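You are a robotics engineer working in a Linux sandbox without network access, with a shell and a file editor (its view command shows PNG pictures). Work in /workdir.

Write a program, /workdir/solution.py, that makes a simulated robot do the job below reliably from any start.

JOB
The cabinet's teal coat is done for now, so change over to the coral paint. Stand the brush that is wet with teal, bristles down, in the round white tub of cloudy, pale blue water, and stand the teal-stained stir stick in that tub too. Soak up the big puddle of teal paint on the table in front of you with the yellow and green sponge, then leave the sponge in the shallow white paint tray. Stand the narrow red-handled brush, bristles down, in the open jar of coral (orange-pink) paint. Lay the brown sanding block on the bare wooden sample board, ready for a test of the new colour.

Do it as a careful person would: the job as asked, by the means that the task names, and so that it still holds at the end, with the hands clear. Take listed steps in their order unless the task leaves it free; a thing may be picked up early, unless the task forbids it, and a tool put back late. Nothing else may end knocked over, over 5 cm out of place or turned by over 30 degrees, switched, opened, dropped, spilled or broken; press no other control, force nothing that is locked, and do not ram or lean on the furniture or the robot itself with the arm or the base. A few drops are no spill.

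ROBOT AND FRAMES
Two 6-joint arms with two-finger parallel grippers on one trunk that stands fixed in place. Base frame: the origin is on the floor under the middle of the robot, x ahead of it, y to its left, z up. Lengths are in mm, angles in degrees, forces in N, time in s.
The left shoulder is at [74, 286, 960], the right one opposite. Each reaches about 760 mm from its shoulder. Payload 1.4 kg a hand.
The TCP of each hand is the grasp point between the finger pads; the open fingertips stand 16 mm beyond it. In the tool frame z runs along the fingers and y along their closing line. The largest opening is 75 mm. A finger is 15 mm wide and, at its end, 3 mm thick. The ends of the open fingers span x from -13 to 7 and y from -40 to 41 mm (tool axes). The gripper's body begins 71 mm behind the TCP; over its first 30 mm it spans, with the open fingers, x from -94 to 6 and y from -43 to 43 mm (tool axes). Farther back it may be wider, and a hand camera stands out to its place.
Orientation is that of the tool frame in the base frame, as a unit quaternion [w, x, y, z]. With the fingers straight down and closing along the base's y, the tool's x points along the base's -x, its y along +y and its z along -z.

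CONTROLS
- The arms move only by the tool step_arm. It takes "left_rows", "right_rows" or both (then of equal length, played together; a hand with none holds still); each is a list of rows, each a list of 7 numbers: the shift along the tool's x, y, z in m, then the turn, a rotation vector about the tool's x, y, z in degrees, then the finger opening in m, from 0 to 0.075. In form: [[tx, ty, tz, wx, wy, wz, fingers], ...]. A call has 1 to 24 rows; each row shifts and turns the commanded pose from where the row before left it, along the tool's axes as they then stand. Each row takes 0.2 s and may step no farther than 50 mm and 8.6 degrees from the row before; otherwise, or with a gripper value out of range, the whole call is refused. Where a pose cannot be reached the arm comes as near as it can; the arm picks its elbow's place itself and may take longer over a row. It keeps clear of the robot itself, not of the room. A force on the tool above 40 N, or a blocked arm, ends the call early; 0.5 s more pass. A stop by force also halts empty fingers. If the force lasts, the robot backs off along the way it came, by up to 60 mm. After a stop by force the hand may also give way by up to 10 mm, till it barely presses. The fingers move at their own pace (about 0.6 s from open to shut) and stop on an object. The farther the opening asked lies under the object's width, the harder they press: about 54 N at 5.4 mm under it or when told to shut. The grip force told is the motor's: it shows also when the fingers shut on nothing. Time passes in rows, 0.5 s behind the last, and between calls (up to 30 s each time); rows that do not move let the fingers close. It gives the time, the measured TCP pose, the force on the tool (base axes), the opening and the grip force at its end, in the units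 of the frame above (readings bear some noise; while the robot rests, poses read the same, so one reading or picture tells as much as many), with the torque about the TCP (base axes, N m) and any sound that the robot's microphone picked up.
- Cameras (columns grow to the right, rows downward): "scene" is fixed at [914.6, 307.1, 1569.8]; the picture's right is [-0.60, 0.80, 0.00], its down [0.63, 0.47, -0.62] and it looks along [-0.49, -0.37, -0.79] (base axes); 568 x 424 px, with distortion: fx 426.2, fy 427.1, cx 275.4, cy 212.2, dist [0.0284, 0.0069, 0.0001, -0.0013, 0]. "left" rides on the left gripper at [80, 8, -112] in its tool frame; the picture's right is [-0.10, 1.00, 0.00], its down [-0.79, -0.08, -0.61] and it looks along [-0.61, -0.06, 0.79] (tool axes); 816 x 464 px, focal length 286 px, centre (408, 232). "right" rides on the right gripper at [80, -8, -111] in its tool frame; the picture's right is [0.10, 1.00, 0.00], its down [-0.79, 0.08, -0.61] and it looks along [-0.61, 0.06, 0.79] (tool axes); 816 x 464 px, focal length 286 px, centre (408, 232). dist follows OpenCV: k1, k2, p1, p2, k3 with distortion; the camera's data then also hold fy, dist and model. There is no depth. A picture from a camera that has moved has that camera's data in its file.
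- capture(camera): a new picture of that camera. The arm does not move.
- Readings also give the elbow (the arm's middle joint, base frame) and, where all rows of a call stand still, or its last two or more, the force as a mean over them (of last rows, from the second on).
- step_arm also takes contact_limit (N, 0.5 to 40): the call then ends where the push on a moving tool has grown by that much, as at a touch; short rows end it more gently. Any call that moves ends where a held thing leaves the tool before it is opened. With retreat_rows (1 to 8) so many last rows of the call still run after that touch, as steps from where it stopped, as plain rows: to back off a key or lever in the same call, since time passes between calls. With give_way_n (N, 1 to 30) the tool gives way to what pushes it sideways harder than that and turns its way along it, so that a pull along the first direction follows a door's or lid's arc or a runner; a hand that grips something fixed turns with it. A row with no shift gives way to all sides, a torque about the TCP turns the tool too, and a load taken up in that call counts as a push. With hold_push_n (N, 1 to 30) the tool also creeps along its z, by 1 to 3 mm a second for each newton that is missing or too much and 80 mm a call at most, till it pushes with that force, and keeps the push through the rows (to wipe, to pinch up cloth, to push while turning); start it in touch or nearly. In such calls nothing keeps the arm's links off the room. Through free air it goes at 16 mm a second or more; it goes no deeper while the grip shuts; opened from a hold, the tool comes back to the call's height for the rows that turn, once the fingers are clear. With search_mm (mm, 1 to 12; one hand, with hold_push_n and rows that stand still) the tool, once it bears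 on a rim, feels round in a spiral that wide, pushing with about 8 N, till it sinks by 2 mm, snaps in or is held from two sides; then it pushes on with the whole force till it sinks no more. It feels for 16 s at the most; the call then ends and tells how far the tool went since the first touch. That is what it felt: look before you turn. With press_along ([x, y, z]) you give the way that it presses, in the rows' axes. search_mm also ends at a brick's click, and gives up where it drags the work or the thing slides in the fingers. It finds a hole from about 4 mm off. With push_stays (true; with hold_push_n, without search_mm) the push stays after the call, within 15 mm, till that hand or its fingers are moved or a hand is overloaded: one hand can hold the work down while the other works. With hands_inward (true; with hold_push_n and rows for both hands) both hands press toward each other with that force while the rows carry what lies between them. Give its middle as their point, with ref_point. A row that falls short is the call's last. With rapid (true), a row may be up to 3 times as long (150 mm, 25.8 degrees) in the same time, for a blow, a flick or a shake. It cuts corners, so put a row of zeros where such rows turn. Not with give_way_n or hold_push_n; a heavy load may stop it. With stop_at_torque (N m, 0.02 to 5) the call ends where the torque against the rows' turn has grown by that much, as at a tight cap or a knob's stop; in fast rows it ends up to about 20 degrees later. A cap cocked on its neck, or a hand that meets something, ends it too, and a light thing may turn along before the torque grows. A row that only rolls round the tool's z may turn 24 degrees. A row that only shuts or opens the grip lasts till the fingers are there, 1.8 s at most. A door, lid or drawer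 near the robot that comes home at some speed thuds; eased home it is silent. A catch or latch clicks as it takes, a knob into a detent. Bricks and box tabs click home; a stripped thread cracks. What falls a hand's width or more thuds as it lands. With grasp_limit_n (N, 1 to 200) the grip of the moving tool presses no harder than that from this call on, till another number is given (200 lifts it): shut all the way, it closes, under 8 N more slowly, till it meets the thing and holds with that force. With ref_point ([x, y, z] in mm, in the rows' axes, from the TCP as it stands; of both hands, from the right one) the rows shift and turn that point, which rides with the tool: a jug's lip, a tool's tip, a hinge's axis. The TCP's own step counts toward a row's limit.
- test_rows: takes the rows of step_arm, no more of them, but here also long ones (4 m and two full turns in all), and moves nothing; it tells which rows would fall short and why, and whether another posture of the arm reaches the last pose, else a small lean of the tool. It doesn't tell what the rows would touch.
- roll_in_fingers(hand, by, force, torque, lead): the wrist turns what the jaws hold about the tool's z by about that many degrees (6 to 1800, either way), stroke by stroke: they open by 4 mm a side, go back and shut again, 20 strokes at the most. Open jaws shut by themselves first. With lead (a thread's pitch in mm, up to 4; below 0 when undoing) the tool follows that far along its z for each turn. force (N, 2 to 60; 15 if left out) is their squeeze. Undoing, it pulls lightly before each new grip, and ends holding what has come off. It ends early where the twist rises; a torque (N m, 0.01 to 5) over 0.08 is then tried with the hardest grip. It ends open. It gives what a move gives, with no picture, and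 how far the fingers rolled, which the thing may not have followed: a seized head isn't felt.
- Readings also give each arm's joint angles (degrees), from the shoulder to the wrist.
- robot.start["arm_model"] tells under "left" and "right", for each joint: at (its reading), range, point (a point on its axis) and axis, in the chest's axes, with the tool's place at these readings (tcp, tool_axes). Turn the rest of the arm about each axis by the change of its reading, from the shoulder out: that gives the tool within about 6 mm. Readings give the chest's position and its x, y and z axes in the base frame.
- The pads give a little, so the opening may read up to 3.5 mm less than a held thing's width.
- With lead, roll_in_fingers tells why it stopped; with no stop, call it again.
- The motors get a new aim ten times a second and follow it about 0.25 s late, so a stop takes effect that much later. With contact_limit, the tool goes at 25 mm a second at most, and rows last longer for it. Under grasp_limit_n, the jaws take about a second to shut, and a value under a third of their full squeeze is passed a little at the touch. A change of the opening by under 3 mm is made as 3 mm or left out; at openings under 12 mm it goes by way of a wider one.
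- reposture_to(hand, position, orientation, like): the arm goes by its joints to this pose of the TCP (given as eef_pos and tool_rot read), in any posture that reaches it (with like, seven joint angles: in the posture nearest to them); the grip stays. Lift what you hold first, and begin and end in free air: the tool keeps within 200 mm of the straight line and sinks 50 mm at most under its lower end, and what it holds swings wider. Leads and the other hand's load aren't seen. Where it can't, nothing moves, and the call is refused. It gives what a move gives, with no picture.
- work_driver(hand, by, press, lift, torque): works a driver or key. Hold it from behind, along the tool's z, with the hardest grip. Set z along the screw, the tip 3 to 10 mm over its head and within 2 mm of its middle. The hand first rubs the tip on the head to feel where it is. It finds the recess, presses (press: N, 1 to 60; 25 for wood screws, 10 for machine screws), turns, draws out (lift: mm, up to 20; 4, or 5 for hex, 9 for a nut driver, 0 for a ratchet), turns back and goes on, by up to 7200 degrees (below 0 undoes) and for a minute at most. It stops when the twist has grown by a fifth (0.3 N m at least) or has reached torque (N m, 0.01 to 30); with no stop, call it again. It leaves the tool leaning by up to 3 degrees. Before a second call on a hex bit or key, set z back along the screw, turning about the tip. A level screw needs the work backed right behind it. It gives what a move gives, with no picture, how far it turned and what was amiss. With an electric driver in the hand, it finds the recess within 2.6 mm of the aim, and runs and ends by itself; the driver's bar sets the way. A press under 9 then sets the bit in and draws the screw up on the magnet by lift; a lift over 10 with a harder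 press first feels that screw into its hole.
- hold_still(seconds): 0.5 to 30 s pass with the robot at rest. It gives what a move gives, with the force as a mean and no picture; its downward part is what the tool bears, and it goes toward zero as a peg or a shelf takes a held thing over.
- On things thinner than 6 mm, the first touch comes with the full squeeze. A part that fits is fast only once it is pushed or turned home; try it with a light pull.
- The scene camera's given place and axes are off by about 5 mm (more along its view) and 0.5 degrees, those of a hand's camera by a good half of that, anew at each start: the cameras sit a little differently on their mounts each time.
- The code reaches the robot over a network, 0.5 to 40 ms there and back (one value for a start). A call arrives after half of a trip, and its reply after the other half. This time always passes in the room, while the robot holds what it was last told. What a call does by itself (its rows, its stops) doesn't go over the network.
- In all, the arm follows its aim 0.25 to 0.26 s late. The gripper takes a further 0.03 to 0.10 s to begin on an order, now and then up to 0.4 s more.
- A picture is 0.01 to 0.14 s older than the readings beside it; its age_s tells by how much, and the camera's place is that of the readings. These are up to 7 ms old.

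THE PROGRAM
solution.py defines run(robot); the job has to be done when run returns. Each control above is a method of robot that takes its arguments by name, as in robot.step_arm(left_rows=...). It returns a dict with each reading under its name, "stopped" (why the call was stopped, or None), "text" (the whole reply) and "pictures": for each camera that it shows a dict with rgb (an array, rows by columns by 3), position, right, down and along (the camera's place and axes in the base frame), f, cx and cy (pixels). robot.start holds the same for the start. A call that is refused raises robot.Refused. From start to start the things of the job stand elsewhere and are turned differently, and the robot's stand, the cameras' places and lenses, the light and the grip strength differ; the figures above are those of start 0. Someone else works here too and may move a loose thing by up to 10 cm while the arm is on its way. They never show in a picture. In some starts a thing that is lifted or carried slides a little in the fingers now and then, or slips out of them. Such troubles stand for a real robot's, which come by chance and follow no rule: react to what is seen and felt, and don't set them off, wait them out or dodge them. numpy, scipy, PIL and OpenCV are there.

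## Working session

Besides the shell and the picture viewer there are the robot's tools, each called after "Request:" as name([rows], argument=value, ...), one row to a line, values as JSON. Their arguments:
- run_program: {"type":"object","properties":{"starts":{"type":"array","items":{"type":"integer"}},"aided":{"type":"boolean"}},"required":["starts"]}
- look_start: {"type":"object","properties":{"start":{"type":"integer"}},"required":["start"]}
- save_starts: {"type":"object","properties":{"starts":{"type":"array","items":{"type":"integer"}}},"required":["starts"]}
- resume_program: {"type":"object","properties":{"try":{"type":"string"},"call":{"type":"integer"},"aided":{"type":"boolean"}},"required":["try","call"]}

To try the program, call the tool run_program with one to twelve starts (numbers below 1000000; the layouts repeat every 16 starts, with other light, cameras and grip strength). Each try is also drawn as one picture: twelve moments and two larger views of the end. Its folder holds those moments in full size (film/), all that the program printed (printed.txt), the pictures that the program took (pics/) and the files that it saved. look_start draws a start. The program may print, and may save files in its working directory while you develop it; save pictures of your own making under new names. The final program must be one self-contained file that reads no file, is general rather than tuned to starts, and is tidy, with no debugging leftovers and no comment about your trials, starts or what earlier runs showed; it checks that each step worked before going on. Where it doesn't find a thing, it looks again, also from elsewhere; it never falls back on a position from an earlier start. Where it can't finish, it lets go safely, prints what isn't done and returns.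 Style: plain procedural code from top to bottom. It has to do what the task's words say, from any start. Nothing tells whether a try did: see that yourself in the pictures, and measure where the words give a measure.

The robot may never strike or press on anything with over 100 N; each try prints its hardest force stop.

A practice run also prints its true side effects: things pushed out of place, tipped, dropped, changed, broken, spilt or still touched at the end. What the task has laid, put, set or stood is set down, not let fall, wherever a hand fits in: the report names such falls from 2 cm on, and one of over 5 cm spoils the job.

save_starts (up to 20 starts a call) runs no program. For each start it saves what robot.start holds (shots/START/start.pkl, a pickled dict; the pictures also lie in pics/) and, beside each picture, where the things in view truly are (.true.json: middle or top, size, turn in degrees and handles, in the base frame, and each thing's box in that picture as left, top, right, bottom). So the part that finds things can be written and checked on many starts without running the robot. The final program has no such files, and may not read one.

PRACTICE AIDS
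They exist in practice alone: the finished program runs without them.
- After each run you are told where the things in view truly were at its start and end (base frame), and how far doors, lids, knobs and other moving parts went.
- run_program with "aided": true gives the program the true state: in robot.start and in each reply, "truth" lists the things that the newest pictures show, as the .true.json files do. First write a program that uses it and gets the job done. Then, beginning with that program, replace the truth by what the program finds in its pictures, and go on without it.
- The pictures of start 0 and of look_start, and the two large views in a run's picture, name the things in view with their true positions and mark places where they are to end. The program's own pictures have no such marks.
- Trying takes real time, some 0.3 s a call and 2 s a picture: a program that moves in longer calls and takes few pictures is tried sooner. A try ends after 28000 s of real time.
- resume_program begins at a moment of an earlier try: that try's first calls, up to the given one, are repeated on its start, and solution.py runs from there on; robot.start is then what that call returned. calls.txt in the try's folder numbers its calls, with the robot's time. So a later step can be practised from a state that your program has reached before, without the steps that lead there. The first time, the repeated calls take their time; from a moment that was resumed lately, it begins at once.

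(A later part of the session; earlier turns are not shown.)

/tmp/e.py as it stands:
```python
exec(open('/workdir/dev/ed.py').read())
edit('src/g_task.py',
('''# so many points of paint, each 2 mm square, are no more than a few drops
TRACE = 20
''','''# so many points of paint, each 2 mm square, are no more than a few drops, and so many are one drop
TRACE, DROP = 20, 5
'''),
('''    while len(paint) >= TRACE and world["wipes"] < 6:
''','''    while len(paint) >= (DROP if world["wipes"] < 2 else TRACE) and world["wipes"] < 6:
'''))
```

Request:
run_program(starts=[112,113,116,119,120,121,123,127], aided=true)

```text
start 112: the program ran to its end; ended at 498 s after 290 calls; force stops 0; side effects: none; picture: runs/017_start112/film.png
truly, at the start (base frame, mm): wet paint brush middle [330.0, -281.0, 727.0], turned -84.0 degrees; brush water tub middle [549.0, -131.0, 770.0], turned 1.0 degrees; used stir stick middle [430.0, -330.0, 722.0], turned -90.0 degrees; wax sponge middle [512.0, -274.0, 736.0]; white paint tray middle [620.0, -290.0, 730.0], turned -90.0 degrees; sanding block middle [427.0, 129.0, 735.0], turned 79.0 degrees; bare sample board middle [669.0, 210.0, 727.0], turned -68.0 degrees; narrow paint brush middle [357.0, 166.0, 725.0], turned -89.0 degrees; coral paint jar middle [406.0, -32.0, 754.0], turned -94.0 degrees
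truly, at the end (base frame, mm): wet paint brush middle [565.0, -91.0, 818.0], turned -112.0 degrees; brush water tub middle [549.0, -131.0, 770.0], turned 1.0 degrees; used stir stick middle [595.0, -135.0, 811.0], turned 172.0 degrees; wax sponge middle [626.0, -289.0, 740.0]; white paint tray middle [622.0, -290.0, 730.0], turned -90.0 degrees; sanding block middle [669.0, 209.0, 749.0], turned 131.0 degrees; bare sample board middle [669.0, 210.0, 727.0], turned -68.0 degrees; narrow paint brush middle [430.0, -71.0, 810.0], turned 122.0 degrees; coral paint jar middle [406.0, -32.0, 754.0], turned -94.0 degrees; coral paint jar lid middle [400.0, 700.0, 727.0], turned -90.0 degrees; cream paint jar lid middle [820.0, 40.0, 804.0], turned -80.0 degrees; cream paint jar middle [820.0, 40.0, 764.0], turned -80.0 degrees
truly, parts that move: hair dryer switch slides from 0 (shut) to 26 (open) mm: -0 at the start, -0 to -0 on the way, -0 at the end; mirror door turns from 0 (shut) to 120 (open) degrees: 0 at the start, 0 to 0 on the way, 0 at the end
Setback: the teal brush slipped out of the fingers
Setback: the sponge slipped out of the fingers
Setback: the red brush slipped out of the fingers
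Setback: the sanding block slipped out of the fingers

start 113: the program ran to its end; ended at 566 s after 327 calls; force stops 0; side effects: none; picture: runs/017_start113/film.png
truly, at the start (base frame, mm): wet paint brush middle [400.0, -238.0, 727.0], turned -90.0 degrees; brush water tub middle [653.0, -48.0, 770.0], turned 176.0 degrees; used stir stick middle [480.0, -280.0, 722.0], turned -90.0 degrees; wax sponge middle [540.0, -230.0, 736.0]; white paint tray middle [668.0, -255.0, 730.0], turned 89.0 degrees; sanding block middle [499.0, 249.0, 735.0], turned -90.0 degrees; bare sample board middle [676.0, 150.0, 727.0], turned 178.0 degrees; narrow paint brush middle [428.0, 311.0, 725.0], turned -97.0 degrees; coral paint jar middle [495.0, 65.0, 754.0], turned -30.0 degrees
truly, at the end (base frame, mm): wet paint brush middle [693.0, -67.0, 823.0], turned 151.0 degrees; brush water tub middle [653.0, -48.0, 770.0], turned 175.0 degrees; used stir stick middle [677.0, -13.0, 807.0], turned -88.0 degrees; wax sponge middle [668.0, -255.0, 740.0]; white paint tray middle [668.0, -255.0, 730.0], turned 89.0 degrees; sanding block middle [674.0, 149.0, 749.0], turned -3.0 degrees; bare sample board middle [676.0, 150.0, 727.0], turned 178.0 degrees; narrow paint brush middle [505.0, 20.0, 809.0], turned 103.0 degrees; coral paint jar middle [495.0, 65.0, 754.0], turned -30.0 degrees; coral paint jar lid middle [450.0, 750.0, 727.0], turned -90.0 degrees
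truly, parts that move: hair dryer switch slides from 0 (shut) to 26 (open) mm: -0 at the start, -0 to -0 on the way, -0 at the end
Setback: the teal brush slipped out of the fingers
Setback: the teal brush slipped out of the fingers
Setback: the sponge slipped out of the fingers
Setback: the fingers didn't get down beside the stir stick
Setback: the fingers didn't get down beside the stir stick
Setback: the sanding block slipped out of the fingers

start 116: the program ran to its end; ended at 551 s after 332 calls; force stops 0; side effects: none; picture: runs/017_start116/film.png
truly, at the start (base frame, mm): wet paint brush middle [400.0, -188.0, 727.0], turned -90.0 degrees; brush water tub middle [688.0, 48.0, 770.0], turned -134.0 degrees; used stir stick middle [480.0, -230.0, 722.0], turned -90.0 degrees; wax sponge middle [536.0, -188.0, 736.0]; white paint tray middle [678.0, -175.0, 730.0], turned 90.0 degrees; sanding block middle [517.0, 263.0, 735.0], turned -94.0 degrees; bare sample board middle [690.0, 315.0, 727.0], turned -24.0 degrees; narrow paint brush middle [416.0, 209.0, 725.0], turned -93.0 degrees; coral paint jar middle [535.0, 92.0, 754.0], turned 78.0 degrees
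truly, at the end (base frame, mm): wet paint brush middle [681.0, 5.0, 819.0], turned 81.0 degrees; brush water tub middle [688.0, 48.0, 770.0], turned -134.0 degrees; used stir stick middle [642.0, 41.0, 812.0], turned 4.0 degrees; wax sponge middle [678.0, -173.0, 740.0]; white paint tray middle [679.0, -175.0, 730.0], turned 90.0 degrees; sanding block middle [679.0, 321.0, 749.0], turned -14.0 degrees; bare sample board middle [690.0, 315.0, 727.0], turned -24.0 degrees; narrow paint brush middle [519.0, 45.0, 812.0], turned 70.0 degrees; coral paint jar middle [536.0, 93.0, 754.0], turned 78.0 degrees
truly, parts that move: hair dryer switch slides from 0 (shut) to 26 (open) mm: -0 at the start, -0 to -0 on the way, -0 at the end
Setback: the teal brush slipped out of the fingers
Setback: the stir stick slipped out of the fingers
Setback: the red brush slipped out of the fingers
Setback: the sanding block slipped out of the fingers

start 119: the program ran to its end; ended at 440 s after 262 calls; force stops 0; side effects: none; picture: runs/017_start119/film.png
truly, at the start (base frame, mm): wet paint brush middle [382.0, -255.0, 727.0], turned -72.0 degrees; brush water tub middle [640.0, -91.0, 770.0], turned 168.0 degrees; used stir stick middle [470.0, -422.0, 722.0], turned 12.0 degrees; wax sponge middle [520.0, -273.0, 736.0]; white paint tray middle [670.0, -240.0, 730.0], turned -90.0 degrees; sanding block middle [490.0, 137.0, 735.0], turned -79.0 degrees; bare sample board middle [667.0, 283.0, 727.0], turned -26.0 degrees; narrow paint brush middle [432.0, 256.0, 725.0], turned -169.0 degrees; coral paint jar middle [734.0, 54.0, 754.0], turned -42.0 degrees
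truly, at the end (base frame, mm): wet paint brush middle [680.0, -108.0, 819.0], turned 157.0 degrees; brush water tub middle [640.0, -91.0, 770.0], turned 168.0 degrees; used stir stick middle [605.0, -121.0, 823.0], turned 33.0 degrees; wax sponge middle [674.0, -241.0, 740.0]; white paint tray middle [670.0, -240.0, 730.0], turned -90.0 degrees; sanding block middle [670.0, 286.0, 749.0], turned -16.0 degrees; bare sample board middle [667.0, 283.0, 727.0], turned -26.0 degrees; narrow paint brush middle [737.0, 6.0, 810.0], turned 93.0 degrees; coral paint jar middle [734.0, 54.0, 754.0], turned -42.0 degrees; coral paint jar lid middle [450.0, 750.0, 727.0], turned -90.0 degrees
truly, parts that move: hair dryer switch slides from 0 (shut) to 26 (open) mm: -0 at the start, -0 to -0 on the way, -0 at the end; mirror door turns from 0 (shut) to 120 (open) degrees: 0 at the start, 0 to 0 on the way, 0 at the end
Setback: the stir stick slipped out of the fingers
Setback: the red brush slipped out of the fingers

start 120: the program ran to its end; ended at 761 s after 468 calls; force stops 0; side effects: none; picture: runs/017_start120/film.png
truly, at the start (base frame, mm): wet paint brush middle [389.0, -289.0, 727.0], turned 88.0 degrees; brush water tub middle [631.0, -75.0, 770.0], turned 86.0 degrees; used stir stick middle [480.0, -280.0, 722.0], turned -90.0 degrees; wax sponge middle [544.0, -258.0, 736.0]; white paint tray middle [670.0, -240.0, 730.0], turned -90.0 degrees; sanding block middle [507.0, 271.0, 735.0], turned 157.0 degrees; bare sample board middle [703.0, 177.0, 727.0], turned -170.0 degrees; narrow paint brush middle [410.0, 246.0, 725.0], turned -93.0 degrees; coral paint jar middle [446.0, 50.0, 754.0], turned -43.0 degrees
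truly, at the end (base frame, mm): wet paint brush middle [650.0, -38.0, 818.0], turned -118.0 degrees; brush water tub middle [631.0, -75.0, 770.0], turned 87.0 degrees; used stir stick middle [676.0, -76.0, 811.0], turned 178.0 degrees; wax sponge middle [674.0, -239.0, 740.0]; white paint tray middle [670.0, -240.0, 730.0], turned -90.0 degrees; sanding block middle [704.0, 175.0, 749.0], turned -179.0 degrees; bare sample board middle [703.0, 177.0, 727.0], turned -170.0 degrees; narrow paint brush middle [438.0, 216.0, 730.0], turned -100.0 degrees; coral paint jar middle [446.0, 50.0, 754.0], turned -43.0 degrees; coral paint jar lid middle [450.0, 750.0, 727.0], turned -90.0 degrees
truly, parts that move: hair dryer switch slides from 0 (shut) to 26 (open) mm: -0 at the start, -0 to -0 on the way, -0 at the end
Setback: the teal brush needs another grasp
Setback: the teal brush slipped out of the fingers
Setback: the stir stick slipped out of the fingers
Setback: the red brush slipped out of the fingers
Setback: the fingers didn't close on the red brush
Setback: the red brush needs another grasp
Setback: the fingers didn't close on the red brush
Setback: the fingers didn't close on the red brush
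Setback: the fingers didn't close on the red brush
Setback: the fingers didn't close on the red brush
Setback: the fingers didn't close on the red brush
Setback: the fingers didn't close on the red brush
Setback: the sanding block slipped out of the fingers
Setback: the fingers didn't close on the red brush
Setback: the fingers didn't close on the red brush
Setback: the fingers didn't close on the red brush
Setback: the fingers didn't close on the red brush
Not done: the red brush isn't at the coral jar.

start 121: the program ran to its end; ended at 903 s after 489 calls; force stops 0; side effects: sample board was pushed out of place; picture: runs/017_start121/film.png
truly, at the start (base frame, mm): wet paint brush middle [383.0, -190.0, 727.0], turned -83.0 degrees; brush water tub middle [610.0, -50.0, 770.0], turned -90.0 degrees; used stir stick middle [483.0, -248.0, 722.0], turned -91.0 degrees; wax sponge middle [546.0, -266.0, 736.0]; white paint tray middle [675.0, -216.0, 730.0], turned -87.0 degrees; sanding block middle [494.0, 265.0, 735.0], turned 128.0 degrees; bare sample board middle [683.0, 261.0, 727.0], turned 11.0 degrees; narrow paint brush middle [398.0, 221.0, 725.0], turned -90.0 degrees; coral paint jar middle [619.0, 83.0, 754.0], turned 142.0 degrees
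truly, at the end (base frame, mm): wet paint brush middle [647.0, -75.0, 821.0], turned 145.0 degrees; brush water tub middle [610.0, -50.0, 770.0], turned -90.0 degrees; used stir stick middle [584.0, -85.0, 808.0], turned 33.0 degrees; wax sponge middle [676.0, -216.0, 740.0]; white paint tray middle [676.0, -216.0, 730.0], turned -87.0 degrees; sanding block middle [516.0, 256.0, 775.0], turned 150.0 degrees; bare sample board middle [766.0, 244.0, 727.0], turned 5.0 degrees; narrow paint brush middle [662.0, 56.0, 812.0], turned 149.0 degrees; coral paint jar middle [619.0, 83.0, 754.0], turned 143.0 degrees
truly, parts that move: hair dryer switch slides from 0 (shut) to 26 (open) mm: -0 at the start, -0 to -0 on the way, -0 at the end
Setback: the teal brush slipped out of the fingers
Setback: the stir stick slipped out of the fingers
Setback: the sponge slipped out of the fingers
Setback: the red brush slipped out of the fingers
Setback: the sanding block slipped out of the fingers
Setback: the sample board has moved
Setback: the fingers didn't close on the sanding block
Setback: the sanding block needs another grasp
Setback: the fingers didn't close on the sanding block
Setback: the fingers didn't close on the sanding block
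Setback: the fingers didn't close on the sanding block
Setback: the fingers didn't close on the sanding block
Setback: the fingers didn't close on the sanding block
Setback: the fingers didn't close on the sanding block
Setback: the fingers didn't close on the sanding block
Setback: the sanding block needs another grasp
Not done: the sanding block isn't at the sample board.

start 123: the program ran to its end; ended at 501 s after 309 calls; force stops 0; side effects: none; picture: runs/017_start123/film.png
truly, at the start (base frame, mm): wet paint brush middle [350.0, -288.0, 727.0], turned -90.0 degrees; brush water tub middle [605.0, -147.0, 770.0], turned -174.0 degrees; used stir stick middle [416.0, -323.0, 722.0], turned 95.0 degrees; wax sponge middle [502.0, -300.0, 736.0]; white paint tray middle [620.0, -290.0, 730.0], turned -90.0 degrees; sanding block middle [463.0, 172.0, 735.0], turned -99.0 degrees; bare sample board middle [624.0, 238.0, 727.0], turned 44.0 degrees; narrow paint brush middle [337.0, 71.0, 725.0], turned 115.0 degrees; coral paint jar middle [498.0, -22.0, 754.0], turned 167.0 degrees
truly, at the end (base frame, mm): wet paint brush middle [610.0, -104.0, 820.0], turned -96.0 degrees; brush water tub middle [605.0, -147.0, 770.0], turned -174.0 degrees; used stir stick middle [651.0, -148.0, 811.0], turned 165.0 degrees; wax sponge middle [622.0, -289.0, 740.0]; white paint tray middle [620.0, -290.0, 730.0], turned -90.0 degrees; sanding block middle [613.0, 227.0, 749.0], turned -146.0 degrees; bare sample board middle [624.0, 238.0, 727.0], turned 44.0 degrees; narrow paint brush middle [521.0, -65.0, 811.0], turned 119.0 degrees; coral paint jar middle [498.0, -22.0, 754.0], turned 167.0 degrees; coral paint jar lid middle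 [400.0, 700.0, 727.0], turned -90.0 degrees
truly, parts that move: hair dryer switch slides from 0 (shut) to 26 (open) mm: -0 at the start, -0 to -0 on the way, -0 at the end; mirror door turns from 0 (shut) to 120 (open) degrees: 0 at the start, 0 to 0 on the way, 0 at the end
Setback: the teal brush needs another grasp
Setback: the teal brush slipped out of the fingers
Setback: the stir stick slipped out of the fingers
Setback: the red brush slipped out of the fingers
Setback: the sanding block slipped out of the fingers

start 127: the program ran to its end; ended at 763 s after 442 calls; force stops 0; side effects: detail brush on the floor; detail brush was dropped, not set down; picture: runs/017_start127/film.png
truly, at the start (base frame, mm): wet paint brush middle [400.0, -188.0, 727.0], turned -90.0 degrees; brush water tub middle [618.0, -40.0, 770.0], turned 175.0 degrees; used stir stick middle [480.0, -230.0, 722.0], turned -90.0 degrees; wax sponge middle [540.0, -208.0, 736.0]; white paint tray middle [676.0, -213.0, 730.0], turned 2.0 degrees; sanding block middle [409.0, 178.0, 735.0], turned 0.0 degrees; bare sample board middle [642.0, 277.0, 727.0], turned 125.0 degrees; narrow paint brush middle [372.0, 334.0, 725.0], turned -106.0 degrees; coral paint jar middle [459.0, 59.0, 754.0], turned 178.0 degrees
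truly, at the end (base frame, mm): wet paint brush middle [632.0, -1.0, 818.0], turned -109.0 degrees; brush water tub middle [618.0, -40.0, 770.0], turned 175.0 degrees; used stir stick middle [664.0, -36.0, 811.0], turned -172.0 degrees; wax sponge middle [679.0, -213.0, 740.0]; white paint tray middle [676.0, -213.0, 730.0], turned 2.0 degrees; sanding block middle [643.0, 275.0, 749.0], turned -45.0 degrees; bare sample board middle [642.0, 277.0, 727.0], turned 125.0 degrees; coral paint jar middle [459.0, 59.0, 754.0], turned 178.0 degrees
truly, parts that move: hair dryer switch slides from 0 (shut) to 26 (open) mm: -0 at the start, -0 to -0 on the way, -0 at the end
Setback: the sponge slipped out of the fingers
Setback: the red brush slipped out of the fingers
Setback: the fingers didn't close on the red brush
Setback: the fingers didn't close on the red brush
Setback: the fingers didn't close on the red brush
Setback: the fingers didn't close on the red brush
Setback: the fingers didn't close on the red brush
Setback: the fingers didn't close on the red brush
Setback: the fingers didn't close on the red brush
Setback: the fingers didn't close on the red brush
Setback: the sanding block slipped out of the fingers
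Setback: the red brush can't be found
Setback: the red brush can't be found
Setback: the red brush can't be found
Setback: the red brush can't be found
Not done: the red brush isn't at the coral jar.
```

```bash
cd /workdir; sed -i "s|edit('src/g_task.py'|edit('g_task.py'|" /tmp/e.py; python /tmp/e.py; for s in 120 121 127 113; do echo == $s; grep -E '!!(DROP|SETBACK|STOP|TEXT|MOVED)|set_grip' runs/017_start$s/log.txt | grep -vE 'set_grip (left|right) (7|4|3|2)[0-9]' | cut -c1-170 | head -42; done
```

```text
== 120
   !!MOVED call 10 teal brush [389.0, -289.0, 727.0] -> [398.0, -232.0, 727.0]
  !!SETBACK #12 take the teal brush needs another grasp
  #26 t50 set_grip right 0.0 -> 23.5 56N
   !!DROP teal brush carry EST right c[447, -177, 864] yaw 128 tilt 16
   !!SETBACK #34 travel the teal brush slipped out of the fingers
  #48 t88 set_grip right 0.0 -> 18.6 55N
  #87 t159 set_grip right 0.0 -> 16.6 55N
   !!DROP stir stick lift EST right c[483, -271, 780] yaw -89 tilt 0
   !!SETBACK #92 line the stir stick slipped out of the fingers
  #106 t185 set_grip right 0.0 -> 16.6 55N
  #146 t247 set_grip right 0.0 -> 53.1 5N
  #190 t324 set_grip left 0.0 -> 15.2 55N
   !!DROP red brush carry EST left c[417, 230, 859] yaw -109 tilt 6
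   !!TEXT call 197 heard: thud
   !!SETBACK #198 travel the red brush slipped out of the fingers
  #214 t366 set_grip left 0.0 -> 8.2 55N
  !!SETBACK #214 take the fingers didn't close on the red brush
  !!SETBACK #225 take the red brush needs another grasp
  #245 t420 set_grip left 0.0 -> 8.2 56N
  !!SETBACK #245 take the fingers didn't close on the red brush
  #264 t451 set_grip left 0.0 -> 8.2 55N
  !!SETBACK #264 take the fingers didn't close on the red brush
  #280 t482 set_grip left 0.0 -> 8.2 55N
  !!SETBACK #280 take the fingers didn't close on the red brush
   !!MOVED call 296 sanding block [516.0, 271.0, 735.0] -> [528.0, 272.0, 735.0]
  #296 t504 set_grip left 0.0 -> 8.2 55N
  !!SETBACK #296 take the fingers didn't close on the red brush
  #312 t534 set_grip left 0.0 -> 8.2 55N
  !!SETBACK #312 take the fingers didn't close on the red brush
  #326 t554 set_grip left 0.0 -> 7.8 55N
  !!SETBACK #326 take the fingers didn't close on the red brush
  #343 t581 set_grip left 0.0 -> 61.1 55N
   !!DROP sanding block lift EST left c[524, 285, 769] yaw 162 tilt 1
   !!SETBACK #348 line the sanding block slipped out of the fingers
  #361 t608 set_grip left 0.0 -> 61.1 55N
  #402 t664 set_grip left 0.0 -> 7.8 54N
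  !!SETBACK #402 take the fingers didn't close on the red brush
  #419 t685 set_grip left 0.0 -> 7.8 55N
  !!SETBACK #419 take the fingers didn't close on the red brush
  #437 t715 set_grip left 0.0 -> 8.0 55N
  !!SETBACK #437 take the fingers didn't close on the red brush
  #456 t746 set_grip left 0.0 -> 7.8 55N
== 121
  #18 t42 set_grip right 0.0 -> 23.8 57N
   !!DROP teal brush lift EST right c[377, -193, 782] yaw -84 tilt 1
   !!SETBACK #23 line the teal brush slipped out of the fingers
  #37 t73 set_grip right 0.0 -> 24.4 57N
  #76 t138 set_grip right 0.0 -> 16.9 57N
   !!DROP stir stick lift EST right c[475, -254, 778] yaw -92 tilt 0
   !!SETBACK #81 line the stir stick slipped out of the fingers
  #94 t164 set_grip right 0.0 -> 16.9 57N
  #132 t231 set_grip right 0.0 -> 51.5 5N
   !!DROP sponge lift EST right c[536, -269, 789] yaw 115 tilt 0
   !!SETBACK #137 line the sponge slipped out of the fingers
  #153 t265 set_grip right 0.0 -> 51.5 5N
  #201 t349 set_grip left 0.0 -> 15.1 57N
   !!DROP red brush carry EST left c[446, 158, 883] yaw -144 tilt 22
   !!TEXT call 208 heard: thud
   !!SETBACK #209 travel the red brush slipped out of the fingers
  #223 t385 set_grip left 0.0 -> 15.3 57N
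  #262 t445 set_grip left 0.0 -> 61.1 57N
   !!DROP sanding block carry EST left c[495, 266, 804] yaw 127 tilt 1
   !!SETBACK #270 travel the sanding block slipped out of the fingers
  #287 t482 set_grip left 0.0 -> 61.4 57N
   !!MOVED call 293 sample board [683.0, 261.0, 727.0] -> [765.0, 244.0, 727.0]
  !!SETBACK #295 put the sample board has moved
  #331 t569 set_grip left 0.0 -> 0.0 39N
  !!SETBACK #331 take the fingers didn't close on the sanding block
  !!SETBACK #341 take the sanding block needs another grasp
  #356 t627 set_grip left 0.0 -> 0.0 44N
  !!SETBACK #356 take the fingers didn't close on the sanding block
  #372 t663 set_grip left 0.0 -> 0.0 44N
  !!SETBACK #372 take the fingers didn't close on the sanding block
  #389 t702 set_grip left 0.0 -> 0.0 44N
  !!SETBACK #389 take the fingers didn't close on the sanding block
  #408 t742 set_grip left 0.0 -> 0.0 39N
  !!SETBACK #408 take the fingers didn't close on the sanding block
  #439 t791 set_grip left 0.0 -> 0.0 44N
  !!SETBACK #439 take the fingers didn't close on the sanding block
  #455 t821 set_grip left 0.0 -> 0.0 43N
  !!SETBACK #455 take the fingers didn't close on the sanding block
  #471 t859 set_grip left 0.0 -> 0.0 44N
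  !!SETBACK #471 take the fingers didn't close on the sanding block
  !!SETBACK #478 take the sanding block needs another grasp
== 127
  #18 t40 set_grip right 0.0 -> 23.8 56N
  #58 t108 set_grip right 0.0 -> 16.9 56N
  #98 t176 set_grip right 0.0 -> 51.5 5N
   !!DROP sponge lift EST right c[527, -222, 777] yaw 85 tilt 0
   !!SETBACK #103 line the sponge slipped out of the fingers
  #123 t227 set_grip right 0.0 -> 51.5 4N
  #171 t308 set_grip left 0.0 -> 15.1 56N
   !!DROP red brush carry EST left c[407, 285, 859] yaw -131 tilt 9
   !!TEXT call 178 heard: thud
   !!SETBACK #179 travel the red brush slipped out of the fingers
  #193 t341 set_grip left 0.0 -> 7.9 56N
  !!SETBACK #193 take the fingers didn't close on the red brush
  #207 t361 set_grip left 0.0 -> 7.9 56N
  !!SETBACK #207 take the fingers didn't close on the red brush
  #224 t383 set_grip left 0.0 -> 7.9 56N
  !!SETBACK #224 take the fingers didn't close on the red brush
  #240 t404 set_grip left 0.0 -> 7.9 56N
  !!SETBACK #240 take the fingers didn't close on the red brush
  #254 t425 set_grip left 0.0 -> 7.9 57N
  !!SETBACK #254 take the fingers didn't close on the red brush
  #268 t445 set_grip left 0.0 -> 7.9 56N
  !!SETBACK #268 take the fingers didn't close on the red brush
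  #282 t466 set_grip left 0.0 -> 7.9 56N
  !!SETBACK #282 take the fingers didn't close on the red brush
  #297 t489 set_grip left 0.0 -> 7.9 56N
  !!SETBACK #297 take the fingers didn't close on the red brush
  !!MOVED call 298 red brush [343.0, 326.0, 729.0] -> [203.0, 308.0, 9.0]
  !!TEXT call 298 heard: thud, thud
  #310 t514 set_grip left 0.0 -> 60.8 56N
   !!DROP sanding block lift EST left c[414, 168, 773] yaw -0 tilt 0
   !!SETBACK #315 line the sanding block slipped out of the fingers
  #330 t546 set_grip left 0.0 -> 61.2 56N
 !!SETBACK #382 advance the red brush can't be found
 !!SETBACK #399 advance the red brush can't be found
 !!SETBACK #416 advance the red brush can't be found
 !!SETBACK #433 advance the red brush can't be found
== 113
  #16 t40 set_grip right 0.0 -> 23.8 53N
   !!STOP call 19 stopped in row 5 (right hand): the held thing left the tool; the commanded pose is now the measured one
   !!SETBACK #19 line the teal brush slipped out of the fingers
  #33 t69 set_grip right 0.0 -> 25.0 53N
   !!DROP teal brush lift EST right c[390, -235, 762] yaw -91 tilt 0
   !!SETBACK #38 line the teal brush slipped out of the fingers
  #52 t102 set_grip right 0.0 -> 23.0 53N
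  #90 t175 set_grip right 0.0 -> 54.1 5N
   !!DROP sponge lift EST right c[529, -241, 783] yaw 111 tilt 0
   !!SETBACK #95 line the sponge slipped out of the fingers
  !!SETBACK #112 take the fingers didn't get down beside the stir stick
  !!MOVED call 113 sponge [531.0, -232.0, 745.0] -> [543.0, -229.0, 736.0]
  !!SETBACK #127 take the fingers didn't get down beside the stir stick
  !!MOVED call 128 sponge [528.0, -232.0, 749.0] -> [544.0, -229.0, 736.0]
   !!MOVED call 134 sponge [544.0, -229.0, 736.0] -> [537.0, -231.0, 745.0]
   !!MOVED call 138 sponge [539.0, -231.0, 742.0] -> [528.0, -234.0, 749.0]
  #141 t253 set_grip right 0.0 -> 16.8 53N
   !!MOVED call 144 sponge [514.0, -235.0, 755.0] -> [548.0, -243.0, 736.0]
  #181 t324 set_grip right 0.0 -> 50.2 5N
  #230 t406 set_grip left 0.0 -> 14.9 53N
  #272 t486 set_grip left 0.0 -> 61.1 53N
   !!DROP sanding block carry EST left c[521, 230, 823] yaw 108 tilt 16
   !!SETBACK #280 travel the sanding block slipped out of the fingers
  #294 t522 set_grip left 0.0 -> 61.1 53N
```

View /workdir/runs/017_start121/film.png

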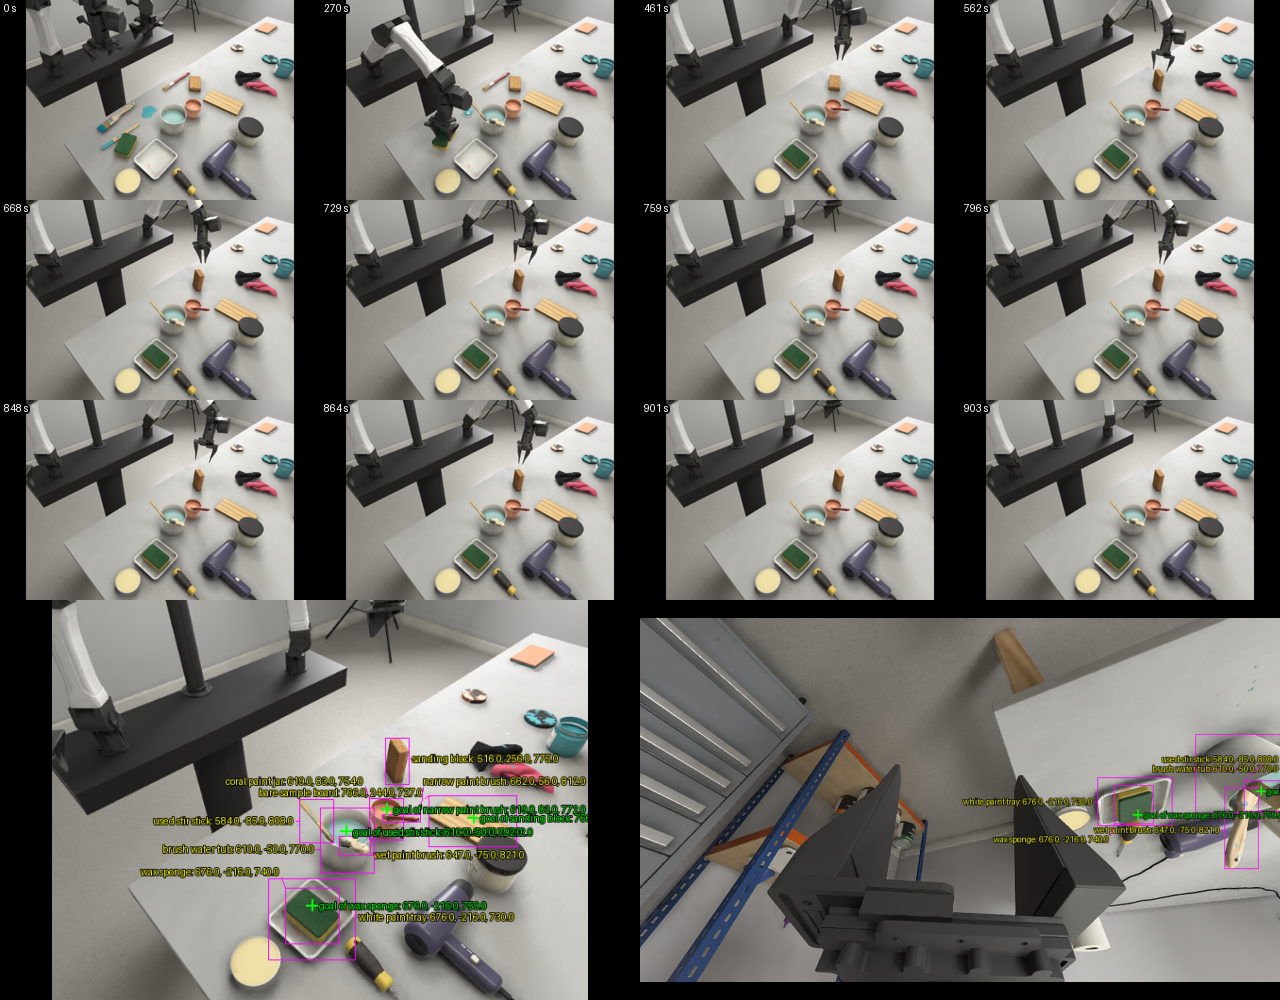

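```bash
cd /workdir; cat dev/lg.sh; dev/lg.sh 017_start121 262 331 200
```

```text
#!/bin/bash
# lg.sh run from to : log lines between call numbers
awk -v a=$2 -v b=$3 '{ if (match($0,/#[0-9]+/)) n=substr($0,RSTART+1,RLENGTH-1)+0; if (n>=a && n<=b) print }' /workdir/runs/$1/log.txt | sed -e 's/  */ /g' | cut -c1-${4:-190}
 #262 t445 set_grip left 0.0 -> 61.1 57N
 track 1.00 [0. 0. 0.]
 #264 t447 look left samd 1.00/0.7 tubb 0.42/0.2 corr 0.40/0.4 tray 0.00/0.1
 ~ sanding block EST left c[501, 265, 735] yaw 127 tilt 0 TRUE c[495, 265, 735] yaw 128.0 tilt 0 z [720.0, 750.0]
 #265 t450 line left to [499. 264. 801.] err [-1.5 0.8 -2.6] 0.6deg op 61
 track 0.73 [0.2 0.1 0.3]
 #266 t450 look left samd 1.00/0.8 tubb 0.79/0.4 corr 0.93/0.4
 ~ sanding block EST left c[496, 266, 792] yaw 127 tilt 1 TRUE c[491, 267, 792] yaw 128.0 tilt 1 z [776.0, 807.0]
 #267 t450 look scene sank 0.93/0.6 samd 0.91/1.0 tubb 0.94/0.6 corr 0.97/0.9 tray 1.00/0.9 spoe 1.00/1.0
 #267 t450 take left sanding block grasp [-0. 0. 20.8] [-6.2 0. -7.9]
 !!DROP sanding block carry EST left c[495, 266, 804] yaw 127 tilt 1
 !!SETBACK #270 travel the sanding block slipped out of the fingers
 #271 t458 set_grip left 20.0 -> 20.0 0N
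 #272 t461 line left to [499. 265. 903.] err [0.4 0.9 4.9] 0.9deg op 20
#273 t461 withdraw -> None
 #274 t461 look scene False samd 0.91/1.0 tubb 0.94/0.6 corr 0.97/0.9 tray 1.00/0.9 spoe 1.00/1.0
 ~ sample board EST table c[689, 256, 727] yaw 9 tilt 0 TRUE c[683, 261, 727] yaw 11.0 tilt 0 z [720.0, 734.0]
 #274 t461 locate sample board False -> True
 search sanding block True -> (array([491., 269., 735.]), 125, 0) TRUE c[487, 269, 735] yaw 126.0 tilt 0 z [720.0, 750.0]
 #275 t461 look scene True samd 0.93/1.0 tubb 0.94/0.6 corr 0.97/0.9 tray 1.00/0.9 spoe 1.00/1.0 sank 0.99/1.0
 ~ sanding block EST table c[491, 269, 735] yaw 124 tilt 0 TRUE c[487, 269, 735] yaw 126.0 tilt 0 z [720.0, 750.0]
 #275 t461 locate sanding block True -> True
 #275 t461 plan sanding block -> ('sanding block', 'sample board', 'left')
 #276 t468 travel left to [472. 297. 846.] err [-2.6 -1.3 -2.8] 0.3deg op 75
 #277 t468 look left samd 1.00/1.0 tubb 0.94/0.6 corr 0.97/0.8 sank 1.00/0.8
 ~ sanding block EST table c[493, 268, 735] yaw 125 tilt 0 TRUE c[487, 269, 735] yaw 126.0 tilt 0 z [720.0, 750.0]
 #278 t472 line left to [474. 296. 781.] err [-2.3 -0.3 -1.7] 0.5deg op 75
 #279 t472 look left samd 1.00/0.8 tubb 0.96/0.6 corr 1.00/0.8 tray 0.00/0.1 sank 1.00/1.0
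 ~ sanding block EST table c[492, 269, 735] yaw 125 tilt 0 TRUE c[487, 269, 735] yaw 126.0 tilt 0 z [720.0, 750.0]
 #280 t473 line left to [473. 297. 781.] err [-1.7 -0.2 -1.2] 0.3deg op 75
 #283 t476 settle left to [473. 297. 781.] err [-2.2 -0. -2.1] 0.4deg op 75
 #284 t479 line left to [473. 297. 741.] err [-3.9 0.2 -2.5] 0.6deg op 75
 #286 t481 settle left 2 to [473. 297. 741.] err [-2.8 -1.1 -1.8] 0.5deg op 75
 #287 t482 set_grip left 0.0 -> 61.4 57N
 track 1.00 [0. 0. 0.]
 #289 t483 look left samd 1.00/0.6 tubb 0.56/0.2 corr 0.13/0.4
 ~ sanding block EST left c[489, 267, 735] yaw 125 tilt 1 TRUE c[486, 268, 735] yaw 127.0 tilt 0 z [720.0, 750.0]
 #290 t487 line left to [473. 297. 801.] err [-1.8 0.9 -2.7] 0.4deg op 61
 track 0.81 [0. 0. 0.]
 #291 t487 look left samd 1.00/0.8 tubb 0.85/0.5 corr 1.00/0.3
 ~ sanding block EST left c[491, 269, 794] yaw 124 tilt 0 TRUE c[487, 267, 793] yaw 127.0 tilt 0 z [778.0, 809.0]
 #292 t487 look scene samd 0.90/1.0 tubb 0.94/0.6 corr 0.97/0.9 tray 0.99/0.9 spoe 1.00/1.0 sank 0.98/0.8
 #292 t487 take left sanding block grasp [34. 0. 20.8] [-6.2 0. -7.9]
 !!MOVED call 293 sample board [683.0, 261.0, 727.0] -> [765.0, 244.0, 727.0]
 #293 t494 travel left to [654. 250. 804.] err [ 9.9 4.8 25.9] 3.6deg op 62
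 !!SLIDE 0.17 [12.4 9.6 13.8]
 #294 t494 look left samd 0.06/0.7
 ~ sanding block EST left c[699, 261, 827] yaw -171 tilt 4 TRUE c[657, 259, 775] yaw 165.0 tilt 89 z [720.0, 830.0]
 search sample board False -> (array([772., 237., 727.]), 3, 0) TRUE c[766, 244, 727] yaw 5.0 tilt 0 z [720.0, 734.0]
 #295 t494 look scene samd 0.70/1.0 tubb 0.92/0.6 corr 0.97/0.9 tray 1.00/0.9 spoe 1.00/1.0 sank 0.02/0.6
 ~ sample board EST table c[772, 237, 727] yaw 2 tilt 0 TRUE c[766, 244, 727] yaw 5.0 tilt 0 z [720.0, 734.0]
 !!SETBACK #295 put the sample board has moved
 #296 t498 line left to [664. 255. 920.] err [-2.5 -0.4 -5. ] 1.0deg op 62
#297 t499 withdraw -> None
 #298 t509 travel left to [507. 219. 790.] err [40.3 0.7 44.6] 11.0deg op 61
 !!SLIDE 0.15 [17.8 5.6 13.5]
 #299 t509 look left samd 0.97/1.0 corr 0.25/0.2
 ~ sanding block EST left c[567, 251, 837] yaw -118 tilt 12 TRUE c[555, 217, 780] yaw 167.0 tilt 87 z [720.0, 841.0]
 #300 t509 look scene samd 0.68/1.0 tubb 0.95/0.6 corr 0.97/0.9 tray 0.99/0.9 spoe 1.00/1.0 sank 0.07/0.7
 #301 t514 line left to [507. 219. 760.] err [45.8 3.2 74.2] 13.0deg op 61
 #303 t516 settle left 2 to [507. 219. 760.] err [44.2 7.1 71.4] 13.3deg op 61
 !!SLIDE 0.12 [21.8 8.1 9.6]
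 #304 t516 look left samd 0.96/1.0
 ~ sanding block EST left c[571, 256, 836] yaw -117 tilt 14 TRUE c[557, 220, 780] yaw 151.0 tilt 90 z [720.0, 840.0]
 #305 t516 look scene samd 0.65/1.0 tubb 0.97/0.6 corr 0.97/0.9 tray 0.99/0.9 spoe 1.00/1.0 sank 0.02/0.7
 #306 t520 line left to [507. 219. 748.] err [51.2 6.6 87.3] 14.4deg op 61
 #308 t522 settle left 2 to [507. 219. 748.] err [48.2 8.3 80.6] 14.2deg op 61
 #310 t528 line left to [507. 219. 737.] err [53. 7.7 92.6] 15.4deg op 61
 #311 t530 set_grip left 75.0 -> 74.9 0N
 #312 t532 line left to [507. 219. 800.] err [-0.5 0.2 -2. ] 0.5deg op 75
 #313 t532 look left samd 1.00/1.0 corr 0.42/0.2 sank 0.08/1.0
 search sanding block False -> None TRUE c[516, 256, 775] yaw 150.0 tilt 90 z [720.0, 830.0]
 #314 t532 look scene samd 0.70/1.0 tubb 0.94/0.6 corr 1.00/0.9 tray 0.99/0.9 spoe 1.00/1.0 sank 0.02/0.8
 ~ sanding block EST table c[524, 250, 735] yaw -120 tilt 0 TRUE c[516, 256, 775] yaw 150.0 tilt 90 z [720.0, 830.0]
 #314 t532 put left table 
 #314 t532 set_aside left -> None
#314 t532 advance sanding block EST table c[524, 250, 735] yaw -120 tilt 0 TRUE c[516, 256, 775] yaw 150.0 tilt 90 z [720.0, 830.0]
 search sanding block False -> None TRUE c[516, 256, 775] yaw 150.0 tilt 90 z [720.0, 830.0]
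 #315 t532 look scene False samd 0.69/1.0 tubb 0.92/0.6 corr 0.97/0.9 tray 0.99/0.9 spoe 1.00/1.0 sank 0.02/0.8
 ~ sample board EST table c[772, 236, 727] yaw 3 tilt 0 TRUE c[766, 244, 727] yaw 5.0 tilt 0 z [720.0, 734.0]
 #315 t532 locate sample board False -> True
 search sanding block False -> None TRUE c[516, 256, 775] yaw 150.0 tilt 90 z [720.0, 830.0]
 #316 t532 look scene False samd 0.68/1.0 tubb 0.92/0.6 corr 1.00/0.9 tray 0.99/0.9 spoe 1.00/1.0 sank 0.02/0.8
 ~ sanding block EST table c[524, 250, 735] yaw -120 tilt 0 TRUE c[516, 256, 775] yaw 150.0 tilt 90 z [720.0, 830.0]
 #318 t540 travel left to [ 230. 470. 1000.] err [-1.5 -2.5 -0.8] 0.4deg op 75
 search sanding block False -> (array([479., 327., 735.]), 115, 0) TRUE c[516, 256, 775] yaw 150.0 tilt 90 z [720.0, 830.0]
 #319 t540 look scene False samd 0.68/1.0 tubb 0.95/0.6 corr 0.97/0.9 tray 0.99/0.8 spoe 1.00/1.0 sank 0.49/1.0
 ~ sanding block EST table c[480, 323, 735] yaw 116 tilt 0 TRUE c[516, 256, 775] yaw 150.0 tilt 90 z [720.0, 830.0]
 #319 t540 locate sanding block False -> True
 #319 t540 plan sanding block -> ('sanding block', 'sample board', 'left')
 #321 t558 travel left to [465. 354. 845.] err [ 1.6 -0.2 0.2] 0.7deg op 75
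 search sanding block False -> None TRUE c[516, 256, 775] yaw 150.0 tilt 90 z [720.0, 830.0]
 #322 t558 look left samd 1.00/1.0 tubb 0.78/0.8 corr 0.00/0.8 tray 0.18/0.2 spoe 0.00/0.5 sank 0.02/0.8
 ~ sanding block EST table c[480, 323, 735] yaw 116 tilt 0 TRUE c[516, 256, 775] yaw 150.0 tilt 90 z [720.0, 830.0]
 #323 t558 look scene samd 0.65/1.0 tubb 0.94/0.6 corr 0.97/0.9 tray 0.99/0.9 spoe 1.00/1.0 sank 0.49/1.0
 ~ sanding block EST table c[480, 323, 735] yaw 116 tilt 0 TRUE c[516, 256, 775] yaw 150.0 tilt 90 z [720.0, 830.0]
 #324 t561 line left to [465. 354. 780.] err [-1. -2. -0.8] 0.1deg op 75
 search sanding block False -> None TRUE c[516, 256, 775] yaw 150.0 tilt 90 z [720.0, 830.0]
 #325 t561 look left samd 1.00/0.9 tubb 0.39/0.8 corr 0.00/0.8 tray 0.60/0.5 spoe 0.00/0.3 sank 0.04/1.0
 ~ sanding block EST table c[480, 323, 735] yaw 116 tilt 0 TRUE c[516, 256, 775] yaw 150.0 tilt 90 z [720.0, 830.0]
 #326 t561 look scene samd 0.65/1.0 tubb 0.94/0.6 corr 0.97/0.9 tray 1.00/0.9 spoe 1.00/1.0 sank 0.53/1.0
 ~ sanding block EST table c[480, 323, 735] yaw 116 tilt 0 TRUE c[516, 256, 775] yaw 150.0 tilt 90 z [720.0, 830.0]
 #327 t564 line left to [465. 354. 780.] err [-0.4 -0.8 0.8] 0.2deg op 75
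 #327 t564 settle left to [465. 354. 780.] err [-0.4 -0.8 0.8] 0.2deg op 75
 #328 t566 line left to [465. 354. 740.] err [-1.6 -0.4 0. ] 0.2deg op 75
 #330 t568 settle left 2 to [465. 354. 740.] err [-0.8 -0.4 -1.6] 0.4deg op 75
 #331 t569 set_grip left 0.0 -> 0.0 39N
 !!SETBACK #331 take the fingers didn't close on the sanding block
```

```bash
cd /workdir; grep -H 'take .* sanding block grasp\|take .* sponge grasp' runs/01[4-7]_*/log.txt | sed 's/  */ /g' | cut -c6-130 | awk '{print}' | grep -v 'grasp \[ *-\?0\. ' ; grep -c SLIDE runs/017_*/log.txt; ls runs/017_start121/pics | grep -E '^(289|291|292|294|295|299)_.*png'; python - <<'E'
import cv2,numpy as np
p='/workdir/runs/017_start121/pics/'
a=[cv2.imread(p+x+'.png') for x in ('291_left','294_left')];b=[cv2.resize(cv2.imread(p+x+'.png')[40:330,200:568],None,fx=2,fy=2) for x in ('292_scene','295_scene')]
b=[np.pad(x,((0,0),(0,816-x.shape[1]),(0,0))) for x in b]
cv2.imwrite('/workdir/dev/v.png',np.vstack([np.hstack(a),np.hstack(b)]))
E
```

```text
014_start0/log.txt: #102 t178 take right sponge grasp [-12. -0. 21.9] [ 4.7 0. -8.8]
014_start10/log.txt: #248 t406 take left sanding block grasp [-34. -0. 19.9] [ 6.9 0. -7.2]
014_start2/log.txt: #205 t336 take left sanding block grasp [-34. -0. 19.1] [ 7.5 0. -6.6]
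015_start18/log.txt: #105 t202 take right sponge grasp [24. 0. 19.9] [-6.9 0. -7.2]
015_start18/log.txt: #193 t430 take left sanding block grasp [-34. -0. 19.1] [ 7.5 0. -6.6]
015_start21/log.txt: #105 t194 take right sponge grasp [-24. 1. 22.5] [ 6.9 -1.1 -7.1]
015_start25/log.txt: #102 t187 take right sponge grasp [-12. 0. 20.8] [-6.2 0. -7.9]
015_start26/log.txt: #153 t274 take right sponge grasp [-24. -0. 19.9] [ 6.9 0. -7.2]
015_start26/log.txt: #240 t494 take left sanding block grasp [-34. -0. 19.9] [ 6.9 0. -7.2]
016_start101/log.txt: #106 t187 take right sponge grasp [-24. 1. 22.5] [ 6.9 -1.1 -7.1]
016_start101/log.txt: #201 t364 take left sanding block grasp [-34. -0. 19.9] [ 6.9 0. -7.2]
016_start96/log.txt: #98 t173 take right sponge grasp [-12. -0. 21.9] [ 4.7 0. -8.8]
016_start98/log.txt: #102 t181 take right sponge grasp [24. 0. 19.9] [-6.9 0. -7.2]
016_start98/log.txt: #189 t342 take left sanding block grasp [-34. -0. 19.1] [ 7.5 0. -6.6]
017_start112/log.txt: #257 t448 take left sanding block grasp [34. 0. 20.8] [-6.2 0. -7.9]
017_start116/log.txt: #305 t516 take left sanding block grasp [34. 0. 21.9] [-4.7 0. -8.8]
017_start120/log.txt: #366 t613 take left sanding block grasp [34. 0. 20.8] [-6.2 0. -7.9]
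017_start121/log.txt: #292 t487 take left sanding block grasp [34. 0. 20.8] [-6.2 0. -7.9]
017_start127/log.txt: #128 t231 take right sponge grasp [-24. -0. 21.9] [ 4.7 0. -8.8]
017_start127/log.txt: #335 t551 take left sanding block grasp [-34. -0. 21.9] [ 4.7 0. -8.8]
runs/017_start112/log.txt:1
runs/017_start113/log.txt:0
runs/017_start116/log.txt:1
runs/017_start119/log.txt:1
runs/017_start120/log.txt:3
runs/017_start121/log.txt:6
runs/017_start123/log.txt:0
runs/017_start127/log.txt:1
291_left.png
294_left.png
295_scene.png[ WARN:0@0.060] global loadsave.cpp:275 findDecoder imread_('/workdir/runs/017_start121/pics/292_scene.png'): can't open/read file: check file path/integrity
Traceback (most recent call last):
  File "<stdin>", line 3, in <module>
TypeError: 'NoneType' object is not subscriptable
```

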